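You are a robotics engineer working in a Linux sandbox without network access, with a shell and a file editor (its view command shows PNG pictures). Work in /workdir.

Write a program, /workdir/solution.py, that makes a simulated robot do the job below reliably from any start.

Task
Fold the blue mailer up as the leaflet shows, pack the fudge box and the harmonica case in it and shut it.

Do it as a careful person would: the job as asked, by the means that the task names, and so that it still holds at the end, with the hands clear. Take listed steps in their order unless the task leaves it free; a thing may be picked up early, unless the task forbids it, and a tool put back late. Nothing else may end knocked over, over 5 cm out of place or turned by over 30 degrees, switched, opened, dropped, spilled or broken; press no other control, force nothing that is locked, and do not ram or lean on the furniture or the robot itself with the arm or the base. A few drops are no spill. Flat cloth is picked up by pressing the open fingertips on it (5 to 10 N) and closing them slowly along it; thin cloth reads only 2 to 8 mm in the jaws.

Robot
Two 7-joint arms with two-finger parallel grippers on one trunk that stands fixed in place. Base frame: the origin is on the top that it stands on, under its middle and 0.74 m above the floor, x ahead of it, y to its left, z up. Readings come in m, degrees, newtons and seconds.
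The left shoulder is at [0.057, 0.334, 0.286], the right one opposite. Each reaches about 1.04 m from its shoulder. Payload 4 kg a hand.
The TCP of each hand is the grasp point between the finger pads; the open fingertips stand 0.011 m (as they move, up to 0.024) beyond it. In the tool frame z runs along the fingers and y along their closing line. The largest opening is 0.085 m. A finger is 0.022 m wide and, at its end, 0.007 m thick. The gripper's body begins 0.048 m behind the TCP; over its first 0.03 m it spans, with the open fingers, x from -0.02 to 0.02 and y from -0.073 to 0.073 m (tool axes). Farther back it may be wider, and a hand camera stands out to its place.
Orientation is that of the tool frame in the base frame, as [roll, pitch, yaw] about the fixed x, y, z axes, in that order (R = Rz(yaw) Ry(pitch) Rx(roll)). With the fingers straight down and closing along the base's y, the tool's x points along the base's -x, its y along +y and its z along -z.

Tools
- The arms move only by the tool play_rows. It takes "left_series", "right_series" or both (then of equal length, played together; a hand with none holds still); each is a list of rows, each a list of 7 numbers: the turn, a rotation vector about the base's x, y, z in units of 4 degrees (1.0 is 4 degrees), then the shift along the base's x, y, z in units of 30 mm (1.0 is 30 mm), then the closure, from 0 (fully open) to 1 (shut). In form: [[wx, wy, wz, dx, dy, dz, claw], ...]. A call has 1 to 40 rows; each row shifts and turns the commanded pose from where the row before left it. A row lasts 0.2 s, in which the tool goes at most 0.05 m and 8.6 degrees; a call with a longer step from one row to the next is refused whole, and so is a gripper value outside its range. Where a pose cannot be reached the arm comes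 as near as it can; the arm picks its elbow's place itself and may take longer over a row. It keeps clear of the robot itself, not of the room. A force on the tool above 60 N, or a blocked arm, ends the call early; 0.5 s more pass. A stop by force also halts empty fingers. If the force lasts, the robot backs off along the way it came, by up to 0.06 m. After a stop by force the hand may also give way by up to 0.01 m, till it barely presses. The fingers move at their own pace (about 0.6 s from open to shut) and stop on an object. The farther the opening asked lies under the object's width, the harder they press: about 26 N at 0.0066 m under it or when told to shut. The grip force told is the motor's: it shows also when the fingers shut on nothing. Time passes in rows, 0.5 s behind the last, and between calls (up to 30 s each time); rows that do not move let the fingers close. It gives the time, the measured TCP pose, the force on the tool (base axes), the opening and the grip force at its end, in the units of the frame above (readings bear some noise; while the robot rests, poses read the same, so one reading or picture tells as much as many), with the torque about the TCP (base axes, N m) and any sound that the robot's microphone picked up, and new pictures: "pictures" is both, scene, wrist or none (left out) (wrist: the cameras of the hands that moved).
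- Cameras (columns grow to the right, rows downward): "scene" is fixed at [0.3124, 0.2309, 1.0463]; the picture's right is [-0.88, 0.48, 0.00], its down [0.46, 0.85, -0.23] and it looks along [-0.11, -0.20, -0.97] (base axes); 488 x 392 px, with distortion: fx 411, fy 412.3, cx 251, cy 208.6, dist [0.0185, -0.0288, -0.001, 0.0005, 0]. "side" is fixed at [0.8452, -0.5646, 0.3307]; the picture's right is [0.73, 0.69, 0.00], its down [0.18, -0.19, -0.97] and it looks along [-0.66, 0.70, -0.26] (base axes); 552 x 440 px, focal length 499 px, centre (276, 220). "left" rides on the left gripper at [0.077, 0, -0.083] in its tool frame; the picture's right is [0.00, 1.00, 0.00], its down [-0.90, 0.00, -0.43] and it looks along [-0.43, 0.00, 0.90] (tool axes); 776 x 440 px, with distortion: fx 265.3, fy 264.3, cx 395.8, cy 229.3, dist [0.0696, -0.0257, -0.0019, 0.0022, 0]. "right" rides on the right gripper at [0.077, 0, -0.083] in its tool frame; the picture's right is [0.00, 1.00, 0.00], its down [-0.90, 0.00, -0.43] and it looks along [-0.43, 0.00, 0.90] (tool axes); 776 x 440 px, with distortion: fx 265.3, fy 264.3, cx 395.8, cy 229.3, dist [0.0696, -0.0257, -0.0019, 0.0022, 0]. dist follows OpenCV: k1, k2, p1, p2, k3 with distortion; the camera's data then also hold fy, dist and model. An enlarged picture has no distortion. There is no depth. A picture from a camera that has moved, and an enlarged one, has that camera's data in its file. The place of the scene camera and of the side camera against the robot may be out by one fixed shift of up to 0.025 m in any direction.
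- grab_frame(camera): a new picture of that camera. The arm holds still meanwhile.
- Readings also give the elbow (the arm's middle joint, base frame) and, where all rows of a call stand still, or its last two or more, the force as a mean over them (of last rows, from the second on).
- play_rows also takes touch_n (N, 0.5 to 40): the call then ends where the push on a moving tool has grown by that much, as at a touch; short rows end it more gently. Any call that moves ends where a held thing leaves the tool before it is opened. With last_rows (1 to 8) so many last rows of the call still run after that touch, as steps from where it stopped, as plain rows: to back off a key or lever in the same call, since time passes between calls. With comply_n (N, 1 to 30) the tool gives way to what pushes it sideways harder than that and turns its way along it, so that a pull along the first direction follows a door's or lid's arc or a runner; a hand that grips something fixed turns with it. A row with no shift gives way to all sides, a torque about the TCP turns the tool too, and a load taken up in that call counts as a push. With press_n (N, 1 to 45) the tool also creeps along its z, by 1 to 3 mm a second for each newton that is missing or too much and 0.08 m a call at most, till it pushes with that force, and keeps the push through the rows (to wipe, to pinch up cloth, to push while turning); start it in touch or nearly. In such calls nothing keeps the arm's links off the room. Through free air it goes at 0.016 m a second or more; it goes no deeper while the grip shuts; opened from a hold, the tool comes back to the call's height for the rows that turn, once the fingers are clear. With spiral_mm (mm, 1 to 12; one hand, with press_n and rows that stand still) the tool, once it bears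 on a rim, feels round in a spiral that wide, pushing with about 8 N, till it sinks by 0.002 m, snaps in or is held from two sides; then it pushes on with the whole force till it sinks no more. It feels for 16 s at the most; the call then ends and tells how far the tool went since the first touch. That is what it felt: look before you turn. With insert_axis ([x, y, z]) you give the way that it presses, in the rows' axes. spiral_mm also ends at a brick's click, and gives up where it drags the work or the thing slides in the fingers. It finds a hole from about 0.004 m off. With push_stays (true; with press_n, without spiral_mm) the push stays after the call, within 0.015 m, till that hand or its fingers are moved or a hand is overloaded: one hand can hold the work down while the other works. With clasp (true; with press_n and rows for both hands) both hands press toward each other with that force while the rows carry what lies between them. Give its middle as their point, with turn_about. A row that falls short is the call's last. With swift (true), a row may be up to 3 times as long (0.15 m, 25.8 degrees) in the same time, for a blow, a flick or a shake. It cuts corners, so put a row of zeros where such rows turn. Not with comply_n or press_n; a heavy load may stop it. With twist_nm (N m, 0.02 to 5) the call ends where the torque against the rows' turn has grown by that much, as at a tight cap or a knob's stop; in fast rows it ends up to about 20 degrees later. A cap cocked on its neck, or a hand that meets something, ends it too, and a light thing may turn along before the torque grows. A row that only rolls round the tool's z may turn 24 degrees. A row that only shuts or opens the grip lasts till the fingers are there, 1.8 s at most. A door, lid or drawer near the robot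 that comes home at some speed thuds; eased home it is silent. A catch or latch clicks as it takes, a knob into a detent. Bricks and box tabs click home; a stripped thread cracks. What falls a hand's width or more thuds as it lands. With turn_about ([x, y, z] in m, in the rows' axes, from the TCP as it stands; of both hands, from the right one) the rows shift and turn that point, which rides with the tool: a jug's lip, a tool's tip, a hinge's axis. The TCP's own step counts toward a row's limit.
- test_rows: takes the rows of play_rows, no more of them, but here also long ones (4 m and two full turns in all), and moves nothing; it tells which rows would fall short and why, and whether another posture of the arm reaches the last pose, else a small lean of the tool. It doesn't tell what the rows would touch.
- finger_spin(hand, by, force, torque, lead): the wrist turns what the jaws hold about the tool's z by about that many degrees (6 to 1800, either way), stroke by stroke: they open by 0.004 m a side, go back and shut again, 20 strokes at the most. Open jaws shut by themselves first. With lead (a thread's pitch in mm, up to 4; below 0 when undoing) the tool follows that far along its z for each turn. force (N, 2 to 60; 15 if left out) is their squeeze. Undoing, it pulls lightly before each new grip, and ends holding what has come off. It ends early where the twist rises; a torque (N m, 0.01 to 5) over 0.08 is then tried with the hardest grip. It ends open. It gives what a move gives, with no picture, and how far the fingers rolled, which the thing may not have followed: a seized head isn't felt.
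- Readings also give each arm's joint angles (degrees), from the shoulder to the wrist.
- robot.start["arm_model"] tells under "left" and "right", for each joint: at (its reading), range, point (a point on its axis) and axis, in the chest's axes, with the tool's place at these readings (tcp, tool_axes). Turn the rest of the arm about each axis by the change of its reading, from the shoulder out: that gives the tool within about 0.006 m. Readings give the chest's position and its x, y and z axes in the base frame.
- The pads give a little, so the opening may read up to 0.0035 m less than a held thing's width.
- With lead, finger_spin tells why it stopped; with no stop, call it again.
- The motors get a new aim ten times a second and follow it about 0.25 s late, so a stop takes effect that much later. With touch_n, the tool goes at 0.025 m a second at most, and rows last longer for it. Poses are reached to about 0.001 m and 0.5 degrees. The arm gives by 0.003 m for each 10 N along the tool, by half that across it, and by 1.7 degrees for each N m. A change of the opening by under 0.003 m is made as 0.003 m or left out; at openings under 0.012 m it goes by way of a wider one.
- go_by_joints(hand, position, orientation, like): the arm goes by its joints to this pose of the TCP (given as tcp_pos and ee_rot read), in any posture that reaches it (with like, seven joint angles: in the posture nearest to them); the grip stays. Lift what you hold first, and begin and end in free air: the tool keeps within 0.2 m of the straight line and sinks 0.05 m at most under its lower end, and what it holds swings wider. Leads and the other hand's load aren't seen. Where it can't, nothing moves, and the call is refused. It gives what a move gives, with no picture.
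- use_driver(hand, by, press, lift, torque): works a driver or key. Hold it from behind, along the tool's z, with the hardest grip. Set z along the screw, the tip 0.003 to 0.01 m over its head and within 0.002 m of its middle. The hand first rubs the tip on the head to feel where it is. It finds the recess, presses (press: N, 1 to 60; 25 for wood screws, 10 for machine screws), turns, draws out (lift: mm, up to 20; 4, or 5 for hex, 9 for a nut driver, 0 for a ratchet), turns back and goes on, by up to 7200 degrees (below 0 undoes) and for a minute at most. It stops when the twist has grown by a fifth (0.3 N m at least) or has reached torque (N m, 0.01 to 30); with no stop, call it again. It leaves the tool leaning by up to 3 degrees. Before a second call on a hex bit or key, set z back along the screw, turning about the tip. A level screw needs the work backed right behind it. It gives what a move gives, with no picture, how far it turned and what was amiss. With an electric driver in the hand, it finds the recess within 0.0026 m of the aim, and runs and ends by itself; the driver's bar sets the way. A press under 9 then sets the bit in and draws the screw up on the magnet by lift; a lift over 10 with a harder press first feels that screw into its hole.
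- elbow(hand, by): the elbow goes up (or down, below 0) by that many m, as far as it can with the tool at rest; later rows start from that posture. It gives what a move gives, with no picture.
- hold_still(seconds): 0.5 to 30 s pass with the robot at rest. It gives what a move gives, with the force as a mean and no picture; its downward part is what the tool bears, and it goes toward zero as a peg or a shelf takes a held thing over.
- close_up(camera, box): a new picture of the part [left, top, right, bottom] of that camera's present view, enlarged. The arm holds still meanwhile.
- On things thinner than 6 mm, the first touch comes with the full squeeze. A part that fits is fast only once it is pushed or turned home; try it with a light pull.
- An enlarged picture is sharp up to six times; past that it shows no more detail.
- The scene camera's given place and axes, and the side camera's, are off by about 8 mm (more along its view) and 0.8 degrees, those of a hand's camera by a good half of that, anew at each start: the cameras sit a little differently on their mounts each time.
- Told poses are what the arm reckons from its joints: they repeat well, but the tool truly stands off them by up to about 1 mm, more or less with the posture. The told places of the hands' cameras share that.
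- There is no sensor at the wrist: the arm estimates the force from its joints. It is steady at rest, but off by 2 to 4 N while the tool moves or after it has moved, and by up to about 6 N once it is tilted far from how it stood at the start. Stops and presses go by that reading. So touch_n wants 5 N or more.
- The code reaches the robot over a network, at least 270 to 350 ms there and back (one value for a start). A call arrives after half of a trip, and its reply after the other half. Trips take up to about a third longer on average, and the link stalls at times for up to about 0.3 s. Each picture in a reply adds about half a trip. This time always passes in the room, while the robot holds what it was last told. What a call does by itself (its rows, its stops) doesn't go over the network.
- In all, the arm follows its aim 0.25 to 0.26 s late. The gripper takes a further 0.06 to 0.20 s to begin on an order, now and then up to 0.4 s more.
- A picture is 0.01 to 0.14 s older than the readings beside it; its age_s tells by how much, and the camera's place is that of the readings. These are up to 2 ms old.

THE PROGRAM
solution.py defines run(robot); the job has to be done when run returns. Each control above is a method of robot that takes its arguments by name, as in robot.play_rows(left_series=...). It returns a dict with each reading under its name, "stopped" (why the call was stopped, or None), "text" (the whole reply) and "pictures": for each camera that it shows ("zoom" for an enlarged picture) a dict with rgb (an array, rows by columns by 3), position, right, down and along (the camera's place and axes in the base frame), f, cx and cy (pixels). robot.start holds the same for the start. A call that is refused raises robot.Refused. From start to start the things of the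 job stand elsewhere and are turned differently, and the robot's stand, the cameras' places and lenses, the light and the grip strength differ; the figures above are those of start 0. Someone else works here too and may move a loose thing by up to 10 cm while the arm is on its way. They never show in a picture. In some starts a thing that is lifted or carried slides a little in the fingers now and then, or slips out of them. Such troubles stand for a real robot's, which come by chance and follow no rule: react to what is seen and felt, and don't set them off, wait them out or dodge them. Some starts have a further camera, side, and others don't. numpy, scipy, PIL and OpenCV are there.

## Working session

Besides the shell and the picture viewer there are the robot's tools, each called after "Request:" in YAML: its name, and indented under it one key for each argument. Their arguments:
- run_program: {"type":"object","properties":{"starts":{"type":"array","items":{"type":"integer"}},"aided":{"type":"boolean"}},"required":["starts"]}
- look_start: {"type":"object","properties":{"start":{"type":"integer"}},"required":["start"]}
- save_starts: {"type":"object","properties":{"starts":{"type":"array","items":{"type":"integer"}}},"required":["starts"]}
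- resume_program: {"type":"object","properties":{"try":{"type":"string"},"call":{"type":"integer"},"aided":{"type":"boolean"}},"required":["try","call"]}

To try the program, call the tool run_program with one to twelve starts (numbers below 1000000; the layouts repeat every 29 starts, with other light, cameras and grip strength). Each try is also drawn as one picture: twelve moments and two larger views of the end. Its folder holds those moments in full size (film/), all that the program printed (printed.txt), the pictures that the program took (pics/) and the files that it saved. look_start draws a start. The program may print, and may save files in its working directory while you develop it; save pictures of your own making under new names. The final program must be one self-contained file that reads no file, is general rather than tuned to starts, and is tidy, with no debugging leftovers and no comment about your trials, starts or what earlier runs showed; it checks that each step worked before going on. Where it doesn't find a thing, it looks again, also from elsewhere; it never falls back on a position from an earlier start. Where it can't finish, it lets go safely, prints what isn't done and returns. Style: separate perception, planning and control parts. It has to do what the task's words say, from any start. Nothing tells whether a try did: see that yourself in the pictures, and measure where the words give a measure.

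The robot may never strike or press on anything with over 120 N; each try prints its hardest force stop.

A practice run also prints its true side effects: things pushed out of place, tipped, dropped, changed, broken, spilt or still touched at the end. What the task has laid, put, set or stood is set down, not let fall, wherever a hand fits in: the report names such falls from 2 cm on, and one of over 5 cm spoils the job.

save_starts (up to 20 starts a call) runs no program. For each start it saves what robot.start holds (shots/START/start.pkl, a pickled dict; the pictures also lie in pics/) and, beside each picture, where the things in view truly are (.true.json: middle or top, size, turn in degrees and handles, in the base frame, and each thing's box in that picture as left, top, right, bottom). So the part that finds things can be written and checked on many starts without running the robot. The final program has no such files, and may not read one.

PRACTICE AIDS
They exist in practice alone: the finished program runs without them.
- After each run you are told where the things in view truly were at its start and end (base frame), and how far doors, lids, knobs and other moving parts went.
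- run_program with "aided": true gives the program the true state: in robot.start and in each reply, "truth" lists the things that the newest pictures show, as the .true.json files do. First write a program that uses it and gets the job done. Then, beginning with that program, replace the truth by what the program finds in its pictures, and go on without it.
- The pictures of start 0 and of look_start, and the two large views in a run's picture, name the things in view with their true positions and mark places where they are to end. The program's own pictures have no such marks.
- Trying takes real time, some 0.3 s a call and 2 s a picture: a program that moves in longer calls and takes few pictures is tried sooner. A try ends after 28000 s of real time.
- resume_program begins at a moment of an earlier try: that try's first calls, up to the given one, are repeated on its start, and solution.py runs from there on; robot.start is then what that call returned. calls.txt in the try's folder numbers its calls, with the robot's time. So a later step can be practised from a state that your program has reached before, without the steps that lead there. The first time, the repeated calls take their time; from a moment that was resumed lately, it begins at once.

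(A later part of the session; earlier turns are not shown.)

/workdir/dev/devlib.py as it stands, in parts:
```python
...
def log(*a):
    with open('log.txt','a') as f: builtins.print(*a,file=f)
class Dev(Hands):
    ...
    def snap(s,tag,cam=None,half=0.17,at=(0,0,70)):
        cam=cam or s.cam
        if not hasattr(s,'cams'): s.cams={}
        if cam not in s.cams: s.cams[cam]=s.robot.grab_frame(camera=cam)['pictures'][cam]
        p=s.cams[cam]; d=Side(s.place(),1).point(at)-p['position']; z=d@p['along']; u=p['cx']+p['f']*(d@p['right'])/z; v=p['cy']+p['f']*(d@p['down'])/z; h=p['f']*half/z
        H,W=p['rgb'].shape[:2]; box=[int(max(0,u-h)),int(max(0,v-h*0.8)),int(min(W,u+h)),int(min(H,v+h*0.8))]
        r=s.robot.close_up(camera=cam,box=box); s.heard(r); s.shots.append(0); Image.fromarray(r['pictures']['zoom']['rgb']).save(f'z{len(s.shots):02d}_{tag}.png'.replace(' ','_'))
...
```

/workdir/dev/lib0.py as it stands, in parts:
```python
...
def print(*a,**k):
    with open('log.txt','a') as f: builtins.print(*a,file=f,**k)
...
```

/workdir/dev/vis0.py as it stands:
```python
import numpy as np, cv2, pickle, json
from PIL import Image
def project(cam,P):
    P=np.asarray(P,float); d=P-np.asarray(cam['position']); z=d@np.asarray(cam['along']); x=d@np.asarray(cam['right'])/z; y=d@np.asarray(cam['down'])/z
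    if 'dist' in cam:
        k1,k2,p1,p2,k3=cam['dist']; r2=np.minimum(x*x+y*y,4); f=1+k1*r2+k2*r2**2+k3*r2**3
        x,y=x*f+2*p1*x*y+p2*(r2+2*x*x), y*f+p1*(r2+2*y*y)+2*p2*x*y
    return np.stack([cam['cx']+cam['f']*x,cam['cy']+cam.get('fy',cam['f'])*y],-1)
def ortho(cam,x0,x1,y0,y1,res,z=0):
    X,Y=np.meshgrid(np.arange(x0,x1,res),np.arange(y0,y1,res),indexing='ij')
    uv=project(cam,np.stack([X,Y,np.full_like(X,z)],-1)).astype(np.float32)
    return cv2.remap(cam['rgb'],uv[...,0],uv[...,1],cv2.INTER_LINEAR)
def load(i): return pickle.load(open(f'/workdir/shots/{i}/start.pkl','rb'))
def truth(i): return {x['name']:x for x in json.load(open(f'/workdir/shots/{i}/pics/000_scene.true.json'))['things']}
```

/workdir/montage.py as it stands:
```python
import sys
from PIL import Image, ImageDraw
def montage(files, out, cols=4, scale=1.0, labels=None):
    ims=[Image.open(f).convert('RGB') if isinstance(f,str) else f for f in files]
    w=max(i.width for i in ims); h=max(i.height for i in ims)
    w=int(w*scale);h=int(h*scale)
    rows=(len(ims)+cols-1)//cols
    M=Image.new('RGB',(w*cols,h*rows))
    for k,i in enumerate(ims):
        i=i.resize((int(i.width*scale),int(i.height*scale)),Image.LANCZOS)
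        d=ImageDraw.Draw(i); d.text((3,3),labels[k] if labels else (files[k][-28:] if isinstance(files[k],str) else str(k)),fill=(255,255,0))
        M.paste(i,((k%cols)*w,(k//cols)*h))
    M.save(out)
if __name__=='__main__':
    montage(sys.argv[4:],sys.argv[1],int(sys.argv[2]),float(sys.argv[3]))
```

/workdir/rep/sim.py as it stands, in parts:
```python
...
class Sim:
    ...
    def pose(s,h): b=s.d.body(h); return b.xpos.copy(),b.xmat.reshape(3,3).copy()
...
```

```bash
mkdir -p /workdir/old && cd /workdir && cp -r src old/src_v1 && cp dev/devlib.py old/devlib_v1.py && cat > src/b_perception.py <<'E'


# ------------------------------------------------------------------------------------------------ perception
MOUNT_SPREAD = vec(0.003, 0.003, 0.004, 0.006, 0.006, 0.006)    # how far a hand's camera may sit off (m, rad)


def blueness(rgb):
    return rgb[..., 2] - rgb[..., 0]


def is_blue(rgb):
    red, green, blue = np.moveaxis(rgb + 2, -1, 0)
    return (blue > 1.65 * red) & (blue > 1.2 * green) & (blue > 22)


class View:
    """One picture with its camera's model. `mount` corrects the told place of the camera."""

    def __init__(self, name, picture, mount, hidden=()):
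        self.name, self.picture, self.mount = name, picture, mount
        self.position = np.array(picture["position"], float)
        self.axes = np.array([picture["right"], picture["down"], picture["along"]], float)
        self.rgb = cv2.GaussianBlur(np.asarray(picture["rgb"], np.float32), (0, 0), 0.6)
        for solid in hidden:
            hull = cv2.convexHull(np.round(self.project(solid)).astype(np.int32))
            self.rgb[cv2.fillConvexPoly(np.zeros(self.rgb.shape[:2], np.uint8), hull, 1) > 0] = np.nan

    def project(self, points, mount=None):
        mount = self.mount if mount is None else mount
        local = (points - self.position) @ self.axes.T @ Rotation.from_rotvec(mount[3:]).as_matrix() + mount[:3]
        depth = np.maximum(local[..., 2], 1e-3)
        x, y = local[..., 0] / depth, local[..., 1] / depth
        k1, k2, p1, p2, k3 = self.picture.get("dist", (0, 0, 0, 0, 0))
        square = np.minimum(x * x + y * y, 3.2)
        gain = 1 + k1 * square + k2 * square ** 2 + k3 * square ** 3
        near_x, near_y = np.clip(x, -2, 2), np.clip(y, -2, 2)
        x = x * gain + 2 * p1 * near_x * near_y + p2 * (square + 2 * near_x ** 2)
        y = y * gain + 2 * p2 * near_x * near_y + p1 * (square + 2 * near_y ** 2)
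        f = self.picture["f"]
        return np.stack([self.picture["cx"] + f * x, self.picture["cy"] + self.picture.get("fy", f) * y], -1)

    def pixels(self, uv):
        """Colours at a two-dimensional array of picture points; NaN where nothing is seen."""
        uv = np.clip(uv, -10, 1e4).astype(np.float32)
        return cv2.remap(self.rgb, uv[..., 0], uv[..., 1], cv2.INTER_LINEAR, borderValue=(np.nan,) * 3)

    def colours(self, points):
        return self.pixels(self.project(points))

    def blue_edges(self, edges, reach):
        """Looks across each expected edge (point, direction, outward direction) for where the blue ends.
        Returns which were found, the picture points and the edges' normals there."""
        points, tangents, outward = edges
        uv = self.project(points)
        along = self.project(points + tangents * MM) - uv
        across = self.project(points + outward * MM) - uv
        normals = np.stack([along[:, 1], -along[:, 0]], -1) / (np.linalg.norm(along, axis=1, keepdims=True) + 1e-9)
        normals *= np.sign(np.sum(normals * across, 1, keepdims=True))
        limit = 1.5 + reach * self.picture["f"] / np.linalg.norm(points - self.position, axis=1)
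        span = int(min(limit.max(), 90)) + 5
        offsets = np.arange(-span, span + 1)
        colours = self.pixels(uv[:, None] + offsets[:, None] * normals[:, None])
        blue, level = is_blue(colours), blueness(colours)
        fall = level[:, 2:-4] - level[:, 4:-2]
        fits = blue[:, :-6] & ~blue[:, 6:] & np.isfinite(level[:, 6:] + fall) & (np.abs(offsets[3:-3]) <= limit[:, None])
        score = np.where(fits, fall, 0)
        best = np.clip(score.argmax(1), 1, score.shape[1] - 2)
        before, peak, after = (np.nan_to_num(fall[np.arange(len(uv)), best + k]) for k in (-1, 0, 1))
        shift = np.clip(0.5 * (after - before) / np.maximum(2 * peak - before - after, 1e-3), -0.5, 0.5)
        return score.max(1) > 6, uv + (offsets[3:-3][best] + shift)[:, None] * normals, normals


def level_grid(xs, ys, z):
    x, y = np.meshgrid(xs, ys, indexing="ij")
    return np.stack([x, y, np.full_like(x, z)], -1)


def edge_samples(lines, spacing=5.0):
    """Points along straight edges (start, end, outward direction; mm), with each edge's two directions."""
    rows = []
    for start, end, outward in lines:
        length = np.linalg.norm(end - start)
        for distance in np.arange(3 + (length - 6) % spacing / 2, length - 2.99, spacing):
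            rows.append((start + (end - start) * distance / length, (end - start) / length, outward))
    return np.moveaxis(np.array(rows), 1, 0)


def outline_edges(half, z=CARD):
    """The edges of an outline that is given counter-clockwise for x > 0, with their mirror images."""
    lines = []
    for (x0, y0), (x1, y1) in zip(half, half[1:]):
        for s in (1, -1):
            lines.append((vec(s * x0, y0, z), vec(s * x1, y1, z), unit((s * (y1 - y0), x0 - x1, 0))))
    return edge_samples(lines)


def placed(edges, place):
    points, tangents, outward = edges @ turn(UP, place[2]).T
    return points * MM + vec(place[0], place[1], 0), tangents, outward


def fit_place(views, edges, place, reach=0.015, calibrate=False):
    """Moves the model till its edges lie on those in the pictures; with `calibrate` the cameras' mounts are fitted too.
    Returns the place and the share of the edges in view that agree with it."""
    names = sorted({view.name for view in views}) if calibrate else []
    start = np.concatenate([place] + [next(v.mount for v in views if v.name == name) for name in names])
    spread = np.concatenate([vec(0.05, 0.05, 20)] + [MOUNT_SPREAD] * len(names))
    state = start.copy()

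    def misfits(state, found):
        points = placed(edges, state[:3])[0]
        mounts = dict(zip(names, state[3:].reshape(-1, 6)))
        return np.concatenate([np.sum((view.project(points[seen], mounts.get(view.name)) - uv[seen]) * normals[seen], 1)
                               for view, (seen, uv, normals) in zip(views, found)])

    for reach in np.geomspace(reach, 0.002, 5):
        found = [view.blue_edges(placed(edges, state[:3]), reach) for view in views]
        if sum(seen.sum() for seen, _, _ in found) < 12:
            return state[:3], 0.0
        state = least_squares(lambda s: np.concatenate([misfits(s, found), (s - start) / spread]), state,
                              loss="cauchy", f_scale=max(0.7, 200 * reach), x_scale=spread).x
        for view in views if calibrate else ():
            view.mount[:] = state[3:].reshape(-1, 6)[names.index(view.name)]
    in_view = sum(np.isfinite(view.colours(placed(edges, state[:3])[0][None])[..., 0]).sum() for view in views)
    return state[:3], float(np.sum(np.abs(misfits(state, found)) < 1.5) / max(in_view, 30))


def search_blank(views, step=0.005):
    """The rough place of the flat blank: where its shape covers most blue and has least blue around it."""
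    xs, ys = np.arange(-0.25, 0.7, step), np.arange(-0.7, 0.7, step)
    grid = level_grid(xs, ys, CARD * MM)
    colours = np.array([view.colours(grid) for view in views])
    evidence = np.where(is_blue(colours).any(0), 1.0, np.where(np.isfinite(colours[..., 0]).any(0), -0.6, 0)).astype(np.float32)
    half = int(0.31 / step)
    evidence = np.pad(evidence, half)
    shape = np.array(BLANK + [(-x, y) for x, y in BLANK[::-1]]) * MM / step
    best = (-np.inf, None)
    for yaw in range(0, 360, 3):
        corners = shape @ turn(UP, yaw)[:2, :2].T + half
        inside = cv2.fillPoly(np.zeros((2 * half + 1,) * 2, np.float32), [np.round(corners[:, ::-1] * 8).astype(np.int32)], 1, shift=3)
        score = cv2.matchTemplate(evidence, 2 * inside - cv2.dilate(inside, np.ones((7, 7))), cv2.TM_CCORR)
        i, j = np.unravel_index(score.argmax(), score.shape)
        best = max(best, (score[i, j], (xs[i], ys[j], wrap(yaw))), key=lambda pair: pair[0])
    return vec(*best[1])


def table_edge(views):
    """How far ahead the table ends: the strongest change of colour along x, the blank left out."""
    xs = np.arange(0.15, 0.6, 0.001)
    grid = level_grid(xs, np.arange(-0.36, 0.36, 0.004), 0.0)
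    colours = np.concatenate([view.colours(grid) for view in views], axis=1)
    colours[is_blue(colours)] = np.nan
    warmth = np.log((colours[..., 0] + 5) / (colours[..., 2] + 5))
    rise = np.ma.masked_invalid(warmth[6:] - warmth[:-6])
    rise = np.where(rise.count(1) > 30, np.ma.median(rise, axis=1).filled(0), 0)
    if rise.max() < 0.12:
        return xs[-1]
    near = np.abs(np.arange(len(rise)) - rise.argmax()) <= 5
    return float(np.average(xs[3:-3][near], weights=np.maximum(rise[near], 0)))


def search_top(view, item, z, centre, radius, yaws, step):
    """The best rectangle of the item's size and colour at height z.
    Returns its place and how much it stands out from its surroundings on its weakest side."""
    length, width = (int(round(size / step)) for size in item.size[:2])
    band = max(2, int(round(0.003 / step)))
    count = int(radius / step)
    us = (np.arange(-count - band, count + band + length) - (length - 1) / 2) * step
    vs = (np.arange(-count - band, count + band + width) - (width - 1) / 2) * step
    best = (-np.inf, vec(*centre, 0), 0.0)
    for yaw in yaws:
        axes = turn(UP, yaw)
        colours = view.colours(level_grid(us, vs, 0.0) @ axes.T + vec(*centre, z))
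        seen = np.isfinite(colours[..., 0])
        sums = [cv2.integral(np.where(seen, layer, 0).astype(float)) for layer in (colours @ item.colour, colours.sum(-1) / 3, seen)]

        def means(u0, u1, v0, v1):
            u0, u1, v0, v1 = (slice(band + k, band + k + 2 * count + 1) for k in (u0, u1, v0, v1))
            tint, light, area = (s[u1, v1] - s[u0, v1] - s[u1, v0] + s[u0, v0] for s in sums)
            share = area / ((u1.start - u0.start) * (v1.start - v0.start))
            return np.where(share > 0.5, [tint, light] / np.maximum(area, 1), np.nan)

        tint, light = means(0, length, 0, width)
        rims = (means(0, band, 0, width), means(length - band, length, 0, width),
                means(0, length, 0, band), means(0, length, width - band, width))
        around = (means(-band, 0, 0, width), means(length, length + band, 0, width),
                  means(0, length, -band, 0), means(0, length, width, width + band))
        steps = np.array([((rim[0] + tint) / 2 - out[0]) / (light + 25) for rim, out in zip(rims, around)])
        steps = np.nan_to_num(steps, nan=-1.0)
        score = steps.min(0) + 0.5 * np.minimum(steps, 0.6).mean(0)
        i, j = np.unravel_index(score.argmax(), score.shape)
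        if score[i, j] > best[0]:
            x, y, _ = axes @ vec(i - count, j - count, 0) * step
            best = (score[i, j], vec(centre[0] + x, centre[1] + y, yaw), steps[:, i, j].min())
    return best[1:]


def find_item(view, item, centre, radius, level=0.0):
    """Where the item lies flat on something at height `level`, and how clearly it is seen."""
    z = level + item.size[2]
    place, _ = search_top(view, item, z, centre, radius, range(0, 180, 6), 0.003)
    return search_top(view, item, z, place[:2], 0.008, place[2] + np.arange(-6, 6.1, 1), 0.001)
E
cat > src/a_head.py <<'E'
"""Folds the blue mailer, packs the fudge box and the harmonica case in it and shuts it.

Places on the table are (x, y, yaw) in m and degrees. Points of the mailer are in mm in its own frame:
x along the front wall, y from the middle of the base toward the lid, z up.
"""
import re
from collections import namedtuple

import cv2
import numpy as np
from scipy.optimize import least_squares
from scipy.spatial.transform import Rotation

MM = 0.001
HANDS = ("left", "right")


class Trouble(Exception):
    """A step did not work."""


def vec(*values):
    return np.array(values, float)


def unit(v):
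    v = np.asarray(v, float)
    return v / np.linalg.norm(v)


def sin(degrees):
    return np.sin(np.radians(degrees))


def cos(degrees):
    return np.cos(np.radians(degrees))


def wrap(degrees):
    return (degrees + 180) % 360 - 180


def bearing(v):
    return np.degrees(np.arctan2(v[1], v[0]))


def compass(degrees):
    return vec(cos(degrees), sin(degrees), 0)


def turn(axis, degrees):
    return Rotation.from_rotvec(unit(axis) * np.radians(degrees)).as_matrix()


FRONT, BACK, OUT, IN, UP = vec(0, -1, 0), vec(0, 1, 0), vec(1, 0, 0), vec(-1, 0, 0), vec(0, 0, 1)

# The things of the job. `colour` weighs red, green and blue so that the item's top stands out.
Item = namedtuple("Item", "name size colour")
FUDGE = Item("fudge box", (0.115, 0.050, 0.021), vec(1, 1, -1))
HARMONICA = Item("harmonica case", (0.110, 0.036, 0.021), vec(1, -1, 0))

CARD = 3.0
FRONT_OUTLINE = [(11, -118.5), (85, -118.5), (85, -116), (110, -114), (134, -101), (134, -62), (129, -57)]
FLAP_OUTLINE = [(134, -54.5), (153.3, -54.5), (153.3, -50.5), (160, -50.5), (223.5, -47.5),
                (223.5, 47.5), (160, 50.5), (153.3, 50.5), (153.3, 54.5), (134, 54.5)]
BACK_OUTLINE = [(129, 57), (134, 62), (134, 101), (110, 114), (85, 116), (86, 123), (100, 131), (114, 141), (124, 153),
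                (132, 167), (132, 197), (77, 215), (77, 222.5), (71, 222.5), (71, 262), (66, 274), (54, 280), (0, 280)]
BLANK = FRONT_OUTLINE + FLAP_OUTLINE + BACK_OUTLINE
E
cat > dev/pt.py <<'E'
import sys,glob,pickle,time,json; sys.path[:0]=['/workdir','/workdir/dev']
exec(open('/workdir/src/a_head.py').read()+open('/workdir/src/b_perception.py').read())
from PIL import Image
from montage import montage
import vis0
np.set_printoptions(precision=4, suppress=True, linewidth=200)
def fingers(p,R,w):
    tip=-0.033+np.sqrt(0.0575**2-(w/2-0.0055)**2); S=[]
    for s in (1,-1):
        S.append([(x,s*y,z) for x in (-.014,.014) for y in (w/2-.003,w/2+.012) for z in (tip+.003,tip-.04)])
        S.append([(x,s*y,z) for x in (-.023,.023) for y,z in ((w/2-.003,tip-.033),(w/2+.036,tip-.04),(.076,-.06),(0,-.06))])
    return [p+np.array(q)@R.T for q in S]
def overlay(v,edges,place,scale=1):
    im=np.nan_to_num(v.rgb,nan=128).astype(np.uint8); im=cv2.resize(im,None,fx=scale,fy=scale)
    E=placed(edges,place); seen,uv,_=v.blue_edges(E,0.002)
    for s,u in zip(seen,v.project(E[0])):
        if np.abs(u).max()<2000: cv2.circle(im,tuple(int(x) for x in (u+.5)*scale),1,(0,255,0) if s else (255,0,0),-1)
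    return Image.fromarray(im)
E
cat > /tmp/t1.py <<'E'
exec(open('/workdir/dev/pt.py').read())
ims=[]; ED=outline_edges(BLANK); RES={}
for n in (10,15,21,27):
    V=pickle.load(open(f'/workdir/runs/022_start{n}/views.pkl','rb'))[0]; T=vis0.truth(n); M={h:np.zeros(6) for h in HANDS}
    views=[View(h,p,M[h],fingers(np.array(pose[0]),np.array(pose[1]),0.085)) for h,p,pose,_ in V]
    t=time.time(); pl=search_blank(views); t1=time.time()-t
    p2,sh=fit_place(views,ED,pl,0.02); p3,sh3=fit_place(views,ED,p2,0.008,True)
    print(n,T['blue mailer']['centre'],T['blue mailer']['yaw'],pl,p2,round(sh,2),p3,round(sh3,2),'%.1f %.1f'%(t1,time.time()-t)); print('   ',M,'edge',table_edge(views))
    print('   single',[np.round((fit_place([v],ED,p3,0.004)[0]-p3)*(1000,1000,1),1).tolist() for v in views])
    for it in (FUDGE,HARMONICA):
        print('   ',it.name,T[it.name]['centre'],T[it.name]['yaw']%180); t=time.time()
        for v in views: print('        ',*find_item(v,it,(0.17,0),0.55),'%.1f'%(time.time()-t))
    ims+=[overlay(views[k],ED,p3) for k in (1,4)]
montage(ims,'/workdir/v/a.png',2,0.8)
E
python3 /tmp/t1.py
```

```text
10 [0.257, 0.104, 0.002] 83.0 [ 0.26  0.1  81.  ] [ 0.2555  0.1044 82.8755] 0.32 [ 0.2556  0.1031 83.1265] 0.95 0.3 1.0
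    {'left': array([-0.0059,  0.0031, -0.0087, -0.0047, -0.0099, -0.0048]), 'right': array([-0.0013,  0.0035,  0.0014, -0.001 ,  0.0045, -0.013 ])} edge 0.37316175798214446
   single [[0.1, -0.1, -0.0], [0.1, 0.1, 0.0], [-0.2, -0.1, 0.0], [0.1, 0.1, -0.0], [-0.3, 0.1, 0.1], [0.0, -0.0, 0.1]]
    fudge box [0.096, -0.209, 0.011] 55.0
         [ 0.6546  0.2007 93.    ] 0.053500698832622914 1.1
         [0.177 0.346 0.   ] 0.20344220104569594 2.2
         [0.176 0.346 0.   ] 0.2096674119930712 3.3
         [ 0.661 -0.063 89.   ] 0.06334758415542563 4.6
         [  0.6471  -0.2517 141.    ] 0.09671317018390203 5.8
         [  0.1815   0.2613 159.    ] 0.08270859492101142 7.0
    harmonica case [0.18, 0.355, 0.011] 0.0
         [ 0.1797  0.3487 11.    ] 0.19096262881896645 1.2
         [0.178 0.35  0.   ] 0.18698435845302191 2.5
         [0.177 0.349 0.   ] 0.20782575034959022 3.8
         [  0.2661  -0.5193 172.    ] 0.06383447299120447 5.2
         [  0.2439   0.0043 173.    ] 0.020847276477747877 6.4
         [  0.1477   0.3261 164.    ] 0.09202449091196997 7.6
15 [0.167, -0.111, 0.002] 81.0 [ 0.17 -0.11 81.  ] [ 0.1687 -0.1117 80.999 ] 0.66 [ 0.167  -0.1105 80.8857] 0.9 0.3 0.7
    {'left': array([ 0.0009, -0.0004, -0.0008, -0.0027,  0.0042,  0.0082]), 'right': array([-0.0005,  0.0041,  0.0064, -0.0117,  0.0018,  0.0012])} edge 0.5465451952957168
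   single [[-0.1, -0.1, 0.0], [-0.0, 0.4, -0.1], [0.0, -0.2, 0.0], [-0.1, -0.1, 0.1], [-0.0, -0.0, -0.0], [0.1, -0.1, -0.0]]
    fudge box [0.181, -0.385, 0.011] 165.0
         [ 0.6421 -0.0042 89.    ] 0.040242900756705745 1.3
         [ 0.0141  0.173  93.    ] 0.2889520445473396 2.5
         [ 0.3137 -0.0706 67.    ] 0.09907224479456966 3.7
         [  0.1807  -0.3826 165.    ] 0.2333287755262787 5.0
         [  0.1804  -0.3835 165.    ] 0.18204542834061682 6.4
         [  0.1804  -0.3835 165.    ] 0.18674913544388394 7.6
    harmonica case [0.008, 0.172, 0.011] 94.0
         [  0.5502   0.0142 107.    ] -2.2281155567897725e-05 1.2
         [ 0.0101  0.1722 94.    ] 0.2952475566535621 2.5
         [ 0.0102  0.1112 32.    ] 0.13484198222048027 3.6
         [  0.1854  -0.3635 165.    ] 0.030720144170465105 4.9
         [ 0.6388 -0.3777 72.    ] 0.010492146204958183 6.2
         [  0.1533  -0.1974 171.    ] 0.023315124690202242 7.6
21 [0.109, 0.151, 0.002] 88.0 [ 0.115  0.15  87.   ] [ 0.114   0.1485 88.2582] 0.33 [ 0.1096  0.1495 88.192 ] 0.84 0.3 0.8
    {'left': array([-0.002 ,  0.008 , -0.006 , -0.0018, -0.0029,  0.0064]), 'right': array([-0.0003,  0.0029,  0.0008,  0.0045,  0.0026,  0.001 ])} edge 0.22454710703874167
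   single [[0.1, 0.0, -0.0], [-0.0, -0.1, 0.0], [-0.1, -0.1, -0.0], [-0.2, 0.0, 0.1], [1.5, 0.2, -0.5], [0.0, 0.7, -0.0]]
    fudge box [0.102, -0.195, 0.011] 158.0
         [ 0.598   0.0771 91.    ] 0.04601310475578305 1.4
         [ 0.5893 -0.0895 85.    ] 0.058920975726357246 2.7
         [ 0.5883 -0.0894 85.    ] 0.056102029207327354 4.0
         [ 0.593 -0.049 89.   ] 0.07014193414802766 5.3
         [ 0.6088 -0.1278 96.    ] 0.07366895897984907 6.5
         [  0.2584   0.0842 103.    ] 0.17879091882973974 7.8
    harmonica case [0.004, 0.445, 0.011] 23.0
         [ 0.28   0.195 -2.   ] -0.003916770092839731 1.3
         [  0.0966   0.2237 159.    ] 0.02614070496187157 2.7
         [ 0.5807 -0.0832 65.    ] 0.007987423276933567 3.9
         [0.2788 0.2276 6.    ] -0.005837927627809762 5.2
         [ 0.5806 -0.2334  8.    ] 0.015670424370297892 6.5
         [ 0.2534  0.1139 85.    ] 0.030456420316725002 7.6
27 [0.239, 0.013, 0.002] 128.0 [  0.24    0.015 129.   ] [  0.2391   0.0124 127.7093] 0.54 [  0.2387   0.0129 127.8396] 0.91 0.3 0.8
    {'left': array([ 0.0012, -0.0002, -0.0024,  0.002 ,  0.0018, -0.0033]), 'right': array([ 0.0029,  0.0014,  0.0034, -0.005 ,  0.0039, -0.0036])} edge 0.3732775001679975
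   single [[-0.0, -0.0, -0.0], [-0.0, 0.1, 0.0], [0.0, -0.0, 0.1], [0.1, 0.1, -0.0], [-0.2, -0.0, 0.1], [0.2, -0.2, 0.0]]
    fudge box [0.271, -0.32, 0.011] 84.0
         [ 0.2724  0.395  84.    ] 0.21282989322918308 1.3
         [ 0.2694  0.3949 91.    ] 0.1719439053304994 2.7
         [ 0.2371  0.3669 -3.    ] 0.061365047682269136 3.9
         [ 0.2724 -0.3174 84.    ] 0.35445822104633756 5.2
         [ 0.2724 -0.3174 84.    ] 0.25839624603184536 6.3
         [ 0.2734 -0.3175 84.    ] 0.3281106662636437 7.5
    harmonica case [0.277, 0.397, 0.011] 91.0
         [ 0.2744  0.394  93.    ] 0.3075330363346409 1.1
         [ 0.2754  0.3932 93.    ] 0.18139536805442782 2.3
         [  0.2814   0.3418 111.    ] 0.20769109692324295 3.5
         [ 0.263   0.3032 56.    ] 0.06347338486661888 4.7
         [  0.4003  -0.091  123.    ] -0.005677427686159055 5.8
         [ 0.3045 -0.0646 37.    ] 0.02496884497666639 7.0
```

```bash
cd /workdir && ls && ls src dev rep && wc -l src/* dev/*.py && cat src/a_head.py src/b_perception.py
```

```text
__pycache__
dev
join.py
last.sh
mk.sh
montage.py
old
pics
real.sh
rep
runs
see.sh
shots
solution.py
src
start0
v
dev:
devlib.py
e1.py
e10.py
e11.py
e2.py
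e3.py
e4.py
e5.py
e6.py
e7.py
e8.py
e9.py
lib0.py
pt.py
s1.py
s2.py
s2_v1.py
t1.py
t2.py
vis0.py
x.py
x1.py
x2.py

rep:
go.py
k1.pkl
k2.pkl
k3.pkl
k4.pkl
k5.pkl
k5i.pkl
k6.pkl
k7.pkl
kin.py
sim.py

src:
a_head.py
b_perception.py
c_control.py
d_frame.py
    68 src/a_head.py
   202 src/b_perception.py
   128 src/c_control.py
    26 src/d_frame.py
    61 dev/devlib.py
    18 dev/e1.py
    15 dev/e10.py
    14 dev/e11.py
    25 dev/e2.py
    22 dev/e3.py
    32 dev/e4.py
     5 dev/e5.py
    36 dev/e6.py
    19 dev/e7.py
    22 dev/e8.py
    15 dev/e9.py
    80 dev/lib0.py
    18 dev/pt.py
    89 dev/s1.py
   232 dev/s2.py
   232 dev/s2_v1.py
    10 dev/t1.py
    26 dev/t2.py
    14 dev/vis0.py
    75 dev/x.py
    26 dev/x1.py
    18 dev/x2.py
  1528 total
"""Folds the blue mailer, packs the fudge box and the harmonica case in it and shuts it.

Places on the table are (x, y, yaw) in m and degrees. Points of the mailer are in mm in its own frame:
x along the front wall, y from the middle of the base toward the lid, z up.
"""
import re
from collections import namedtuple

import cv2
import numpy as np
from scipy.optimize import least_squares
from scipy.spatial.transform import Rotation

MM = 0.001
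HANDS = ("left", "right")


class Trouble(Exception):
    """A step did not work."""


def vec(*values):
    return np.array(values, float)


def unit(v):
    v = np.asarray(v, float)
    return v / np.linalg.norm(v)


def sin(degrees):
    return np.sin(np.radians(degrees))


def cos(degrees):
    return np.cos(np.radians(degrees))


def wrap(degrees):
    return (degrees + 180) % 360 - 180


def bearing(v):
    return np.degrees(np.arctan2(v[1], v[0]))


def compass(degrees):
    return vec(cos(degrees), sin(degrees), 0)


def turn(axis, degrees):
    return Rotation.from_rotvec(unit(axis) * np.radians(degrees)).as_matrix()


FRONT, BACK, OUT, IN, UP = vec(0, -1, 0), vec(0, 1, 0), vec(1, 0, 0), vec(-1, 0, 0), vec(0, 0, 1)

# The things of the job. `colour` weighs red, green and blue so that the item's top stands out.
Item = namedtuple("Item", "name size colour")
FUDGE = Item("fudge box", (0.115, 0.050, 0.021), vec(1, 1, -1))
HARMONICA = Item("harmonica case", (0.110, 0.036, 0.021), vec(1, -1, 0))

CARD = 3.0
FRONT_OUTLINE = [(11, -118.5), (85, -118.5), (85, -116), (110, -114), (134, -101), (134, -62), (129, -57)]
FLAP_OUTLINE = [(134, -54.5), (153.3, -54.5), (153.3, -50.5), (160, -50.5), (223.5, -47.5),
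                (223.5, 47.5), (160, 50.5), (153.3, 50.5), (153.3, 54.5), (134, 54.5)]
BACK_OUTLINE = [(129, 57), (134, 62), (134, 101), (110, 114), (85, 116), (86, 123), (100, 131), (114, 141), (124, 153),
                (132, 167), (132, 197), (77, 215), (77, 222.5), (71, 222.5), (71, 262), (66, 274), (54, 280), (0, 280)]
BLANK = FRONT_OUTLINE + FLAP_OUTLINE + BACK_OUTLINE


# ------------------------------------------------------------------------------------------------ perception
MOUNT_SPREAD = vec(0.003, 0.003, 0.004, 0.006, 0.006, 0.006)    # how far a hand's camera may sit off (m, rad)


def blueness(rgb):
    return rgb[..., 2] - rgb[..., 0]


def is_blue(rgb):
    red, green, blue = np.moveaxis(rgb + 2, -1, 0)
    return (blue > 1.65 * red) & (blue > 1.2 * green) & (blue > 22)


class View:
    """One picture with its camera's model. `mount` corrects the told place of the camera."""

    def __init__(self, name, picture, mount, hidden=()):
        self.name, self.picture, self.mount = name, picture, mount
        self.position = np.array(picture["position"], float)
        self.axes = np.array([picture["right"], picture["down"], picture["along"]], float)
        self.rgb = cv2.GaussianBlur(np.asarray(picture["rgb"], np.float32), (0, 0), 0.6)
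        for solid in hidden:
            hull = cv2.convexHull(np.round(self.project(solid)).astype(np.int32))
            self.rgb[cv2.fillConvexPoly(np.zeros(self.rgb.shape[:2], np.uint8), hull, 1) > 0] = np.nan

    def project(self, points, mount=None):
        mount = self.mount if mount is None else mount
        local = (points - self.position) @ self.axes.T @ Rotation.from_rotvec(mount[3:]).as_matrix() + mount[:3]
        depth = np.maximum(local[..., 2], 1e-3)
        x, y = local[..., 0] / depth, local[..., 1] / depth
        k1, k2, p1, p2, k3 = self.picture.get("dist", (0, 0, 0, 0, 0))
        square = np.minimum(x * x + y * y, 3.2)
        gain = 1 + k1 * square + k2 * square ** 2 + k3 * square ** 3
        near_x, near_y = np.clip(x, -2, 2), np.clip(y, -2, 2)
        x = x * gain + 2 * p1 * near_x * near_y + p2 * (square + 2 * near_x ** 2)
        y = y * gain + 2 * p2 * near_x * near_y + p1 * (square + 2 * near_y ** 2)
        f = self.picture["f"]
        return np.stack([self.picture["cx"] + f * x, self.picture["cy"] + self.picture.get("fy", f) * y], -1)

    def pixels(self, uv):
        """Colours at a two-dimensional array of picture points; NaN where nothing is seen."""
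        uv = np.clip(uv, -10, 1e4).astype(np.float32)
        return cv2.remap(self.rgb, uv[..., 0], uv[..., 1], cv2.INTER_LINEAR, borderValue=(np.nan,) * 3)

    def colours(self, points):
        return self.pixels(self.project(points))

    def blue_edges(self, edges, reach):
        """Looks across each expected edge (point, direction, outward direction) for where the blue ends.
        Returns which were found, the picture points and the edges' normals there."""
        points, tangents, outward = edges
        uv = self.project(points)
        along = self.project(points + tangents * MM) - uv
        across = self.project(points + outward * MM) - uv
        normals = np.stack([along[:, 1], -along[:, 0]], -1) / (np.linalg.norm(along, axis=1, keepdims=True) + 1e-9)
        normals *= np.sign(np.sum(normals * across, 1, keepdims=True))
        limit = 1.5 + reach * self.picture["f"] / np.linalg.norm(points - self.position, axis=1)
        span = int(min(limit.max(), 90)) + 5
        offsets = np.arange(-span, span + 1)
        colours = self.pixels(uv[:, None] + offsets[:, None] * normals[:, None])
        blue, level = is_blue(colours), blueness(colours)
        fall = level[:, 2:-4] - level[:, 4:-2]
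        fits = blue[:, :-6] & ~blue[:, 6:] & np.isfinite(level[:, 6:] + fall) & (np.abs(offsets[3:-3]) <= limit[:, None])
        score = np.where(fits, fall, 0)
        best = np.clip(score.argmax(1), 1, score.shape[1] - 2)
        before, peak, after = (np.nan_to_num(fall[np.arange(len(uv)), best + k]) for k in (-1, 0, 1))
        shift = np.clip(0.5 * (after - before) / np.maximum(2 * peak - before - after, 1e-3), -0.5, 0.5)
        return score.max(1) > 6, uv + (offsets[3:-3][best] + shift)[:, None] * normals, normals


def level_grid(xs, ys, z):
    x, y = np.meshgrid(xs, ys, indexing="ij")
    return np.stack([x, y, np.full_like(x, z)], -1)


def edge_samples(lines, spacing=5.0):
    """Points along straight edges (start, end, outward direction; mm), with each edge's two directions."""
    rows = []
    for start, end, outward in lines:
        length = np.linalg.norm(end - start)
        for distance in np.arange(3 + (length - 6) % spacing / 2, length - 2.99, spacing):
            rows.append((start + (end - start) * distance / length, (end - start) / length, outward))
    return np.moveaxis(np.array(rows), 1, 0)


def outline_edges(half, z=CARD):
    """The edges of an outline that is given counter-clockwise for x > 0, with their mirror images."""
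    lines = []
    for (x0, y0), (x1, y1) in zip(half, half[1:]):
        for s in (1, -1):
            lines.append((vec(s * x0, y0, z), vec(s * x1, y1, z), unit((s * (y1 - y0), x0 - x1, 0))))
    return edge_samples(lines)


def placed(edges, place):
    points, tangents, outward = edges @ turn(UP, place[2]).T
    return points * MM + vec(place[0], place[1], 0), tangents, outward


def fit_place(views, edges, place, reach=0.015, calibrate=False):
    """Moves the model till its edges lie on those in the pictures; with `calibrate` the cameras' mounts are fitted too.
    Returns the place and the share of the edges in view that agree with it."""
    names = sorted({view.name for view in views}) if calibrate else []
    start = np.concatenate([place] + [next(v.mount for v in views if v.name == name) for name in names])
    spread = np.concatenate([vec(0.05, 0.05, 20)] + [MOUNT_SPREAD] * len(names))
    state = start.copy()

    def misfits(state, found):
        points = placed(edges, state[:3])[0]
        mounts = dict(zip(names, state[3:].reshape(-1, 6)))
        return np.concatenate([np.sum((view.project(points[seen], mounts.get(view.name)) - uv[seen]) * normals[seen], 1)
                               for view, (seen, uv, normals) in zip(views, found)])

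    for reach in np.geomspace(reach, 0.002, 5):
        found = [view.blue_edges(placed(edges, state[:3]), reach) for view in views]
        if sum(seen.sum() for seen, _, _ in found) < 12:
            return state[:3], 0.0
        state = least_squares(lambda s: np.concatenate([misfits(s, found), (s - start) / spread]), state,
                              loss="cauchy", f_scale=max(0.7, 200 * reach), x_scale=spread).x
        for view in views if calibrate else ():
            view.mount[:] = state[3:].reshape(-1, 6)[names.index(view.name)]
    in_view = sum(np.isfinite(view.colours(placed(edges, state[:3])[0][None])[..., 0]).sum() for view in views)
    return state[:3], float(np.sum(np.abs(misfits(state, found)) < 1.5) / max(in_view, 30))


def search_blank(views, step=0.005):
    """The rough place of the flat blank: where its shape covers most blue and has least blue around it."""
    xs, ys = np.arange(-0.25, 0.7, step), np.arange(-0.7, 0.7, step)
    grid = level_grid(xs, ys, CARD * MM)
    colours = np.array([view.colours(grid) for view in views])
    evidence = np.where(is_blue(colours).any(0), 1.0, np.where(np.isfinite(colours[..., 0]).any(0), -0.6, 0)).astype(np.float32)
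    half = int(0.31 / step)
    evidence = np.pad(evidence, half)
    shape = np.array(BLANK + [(-x, y) for x, y in BLANK[::-1]]) * MM / step
    best = (-np.inf, None)
    for yaw in range(0, 360, 3):
        corners = shape @ turn(UP, yaw)[:2, :2].T + half
        inside = cv2.fillPoly(np.zeros((2 * half + 1,) * 2, np.float32), [np.round(corners[:, ::-1] * 8).astype(np.int32)], 1, shift=3)
        score = cv2.matchTemplate(evidence, 2 * inside - cv2.dilate(inside, np.ones((7, 7))), cv2.TM_CCORR)
        i, j = np.unravel_index(score.argmax(), score.shape)
        best = max(best, (score[i, j], (xs[i], ys[j], wrap(yaw))), key=lambda pair: pair[0])
    return vec(*best[1])


def table_edge(views):
    """How far ahead the table ends: the strongest change of colour along x, the blank left out."""
    xs = np.arange(0.15, 0.6, 0.001)
    grid = level_grid(xs, np.arange(-0.36, 0.36, 0.004), 0.0)
    colours = np.concatenate([view.colours(grid) for view in views], axis=1)
    colours[is_blue(colours)] = np.nan
    warmth = np.log((colours[..., 0] + 5) / (colours[..., 2] + 5))
    rise = np.ma.masked_invalid(warmth[6:] - warmth[:-6])
    rise = np.where(rise.count(1) > 30, np.ma.median(rise, axis=1).filled(0), 0)
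    if rise.max() < 0.12:
        return xs[-1]
    near = np.abs(np.arange(len(rise)) - rise.argmax()) <= 5
    return float(np.average(xs[3:-3][near], weights=np.maximum(rise[near], 0)))


def search_top(view, item, z, centre, radius, yaws, step):
    """The best rectangle of the item's size and colour at height z.
    Returns its place and how much it stands out from its surroundings on its weakest side."""
    length, width = (int(round(size / step)) for size in item.size[:2])
    band = max(2, int(round(0.003 / step)))
    count = int(radius / step)
    us = (np.arange(-count - band, count + band + length) - (length - 1) / 2) * step
    vs = (np.arange(-count - band, count + band + width) - (width - 1) / 2) * step
    best = (-np.inf, vec(*centre, 0), 0.0)
    for yaw in yaws:
        axes = turn(UP, yaw)
        colours = view.colours(level_grid(us, vs, 0.0) @ axes.T + vec(*centre, z))
        seen = np.isfinite(colours[..., 0])
        sums = [cv2.integral(np.where(seen, layer, 0).astype(float)) for layer in (colours @ item.colour, colours.sum(-1) / 3, seen)]

        def means(u0, u1, v0, v1):
            u0, u1, v0, v1 = (slice(band + k, band + k + 2 * count + 1) for k in (u0, u1, v0, v1))
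            tint, light, area = (s[u1, v1] - s[u0, v1] - s[u1, v0] + s[u0, v0] for s in sums)
            share = area / ((u1.start - u0.start) * (v1.start - v0.start))
            return np.where(share > 0.5, [tint, light] / np.maximum(area, 1), np.nan)

        tint, light = means(0, length, 0, width)
        rims = (means(0, band, 0, width), means(length - band, length, 0, width),
                means(0, length, 0, band), means(0, length, width - band, width))
        around = (means(-band, 0, 0, width), means(length, length + band, 0, width),
                  means(0, length, -band, 0), means(0, length, width, width + band))
        steps = np.array([((rim[0] + tint) / 2 - out[0]) / (light + 25) for rim, out in zip(rims, around)])
        steps = np.nan_to_num(steps, nan=-1.0)
        score = steps.min(0) + 0.5 * np.minimum(steps, 0.6).mean(0)
        i, j = np.unravel_index(score.argmax(), score.shape)
        if score[i, j] > best[0]:
            x, y, _ = axes @ vec(i - count, j - count, 0) * step
            best = (score[i, j], vec(centre[0] + x, centre[1] + y, yaw), steps[:, i, j].min())
    return best[1:]


def find_item(view, item, centre, radius, level=0.0):
    """Where the item lies flat on something at height `level`, and how clearly it is seen."""
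    z = level + item.size[2]
    place, _ = search_top(view, item, z, centre, radius, range(0, 180, 6), 0.003)
    return search_top(view, item, z, place[:2], 0.008, place[2] + np.arange(-6, 6.1, 1), 0.001)
```

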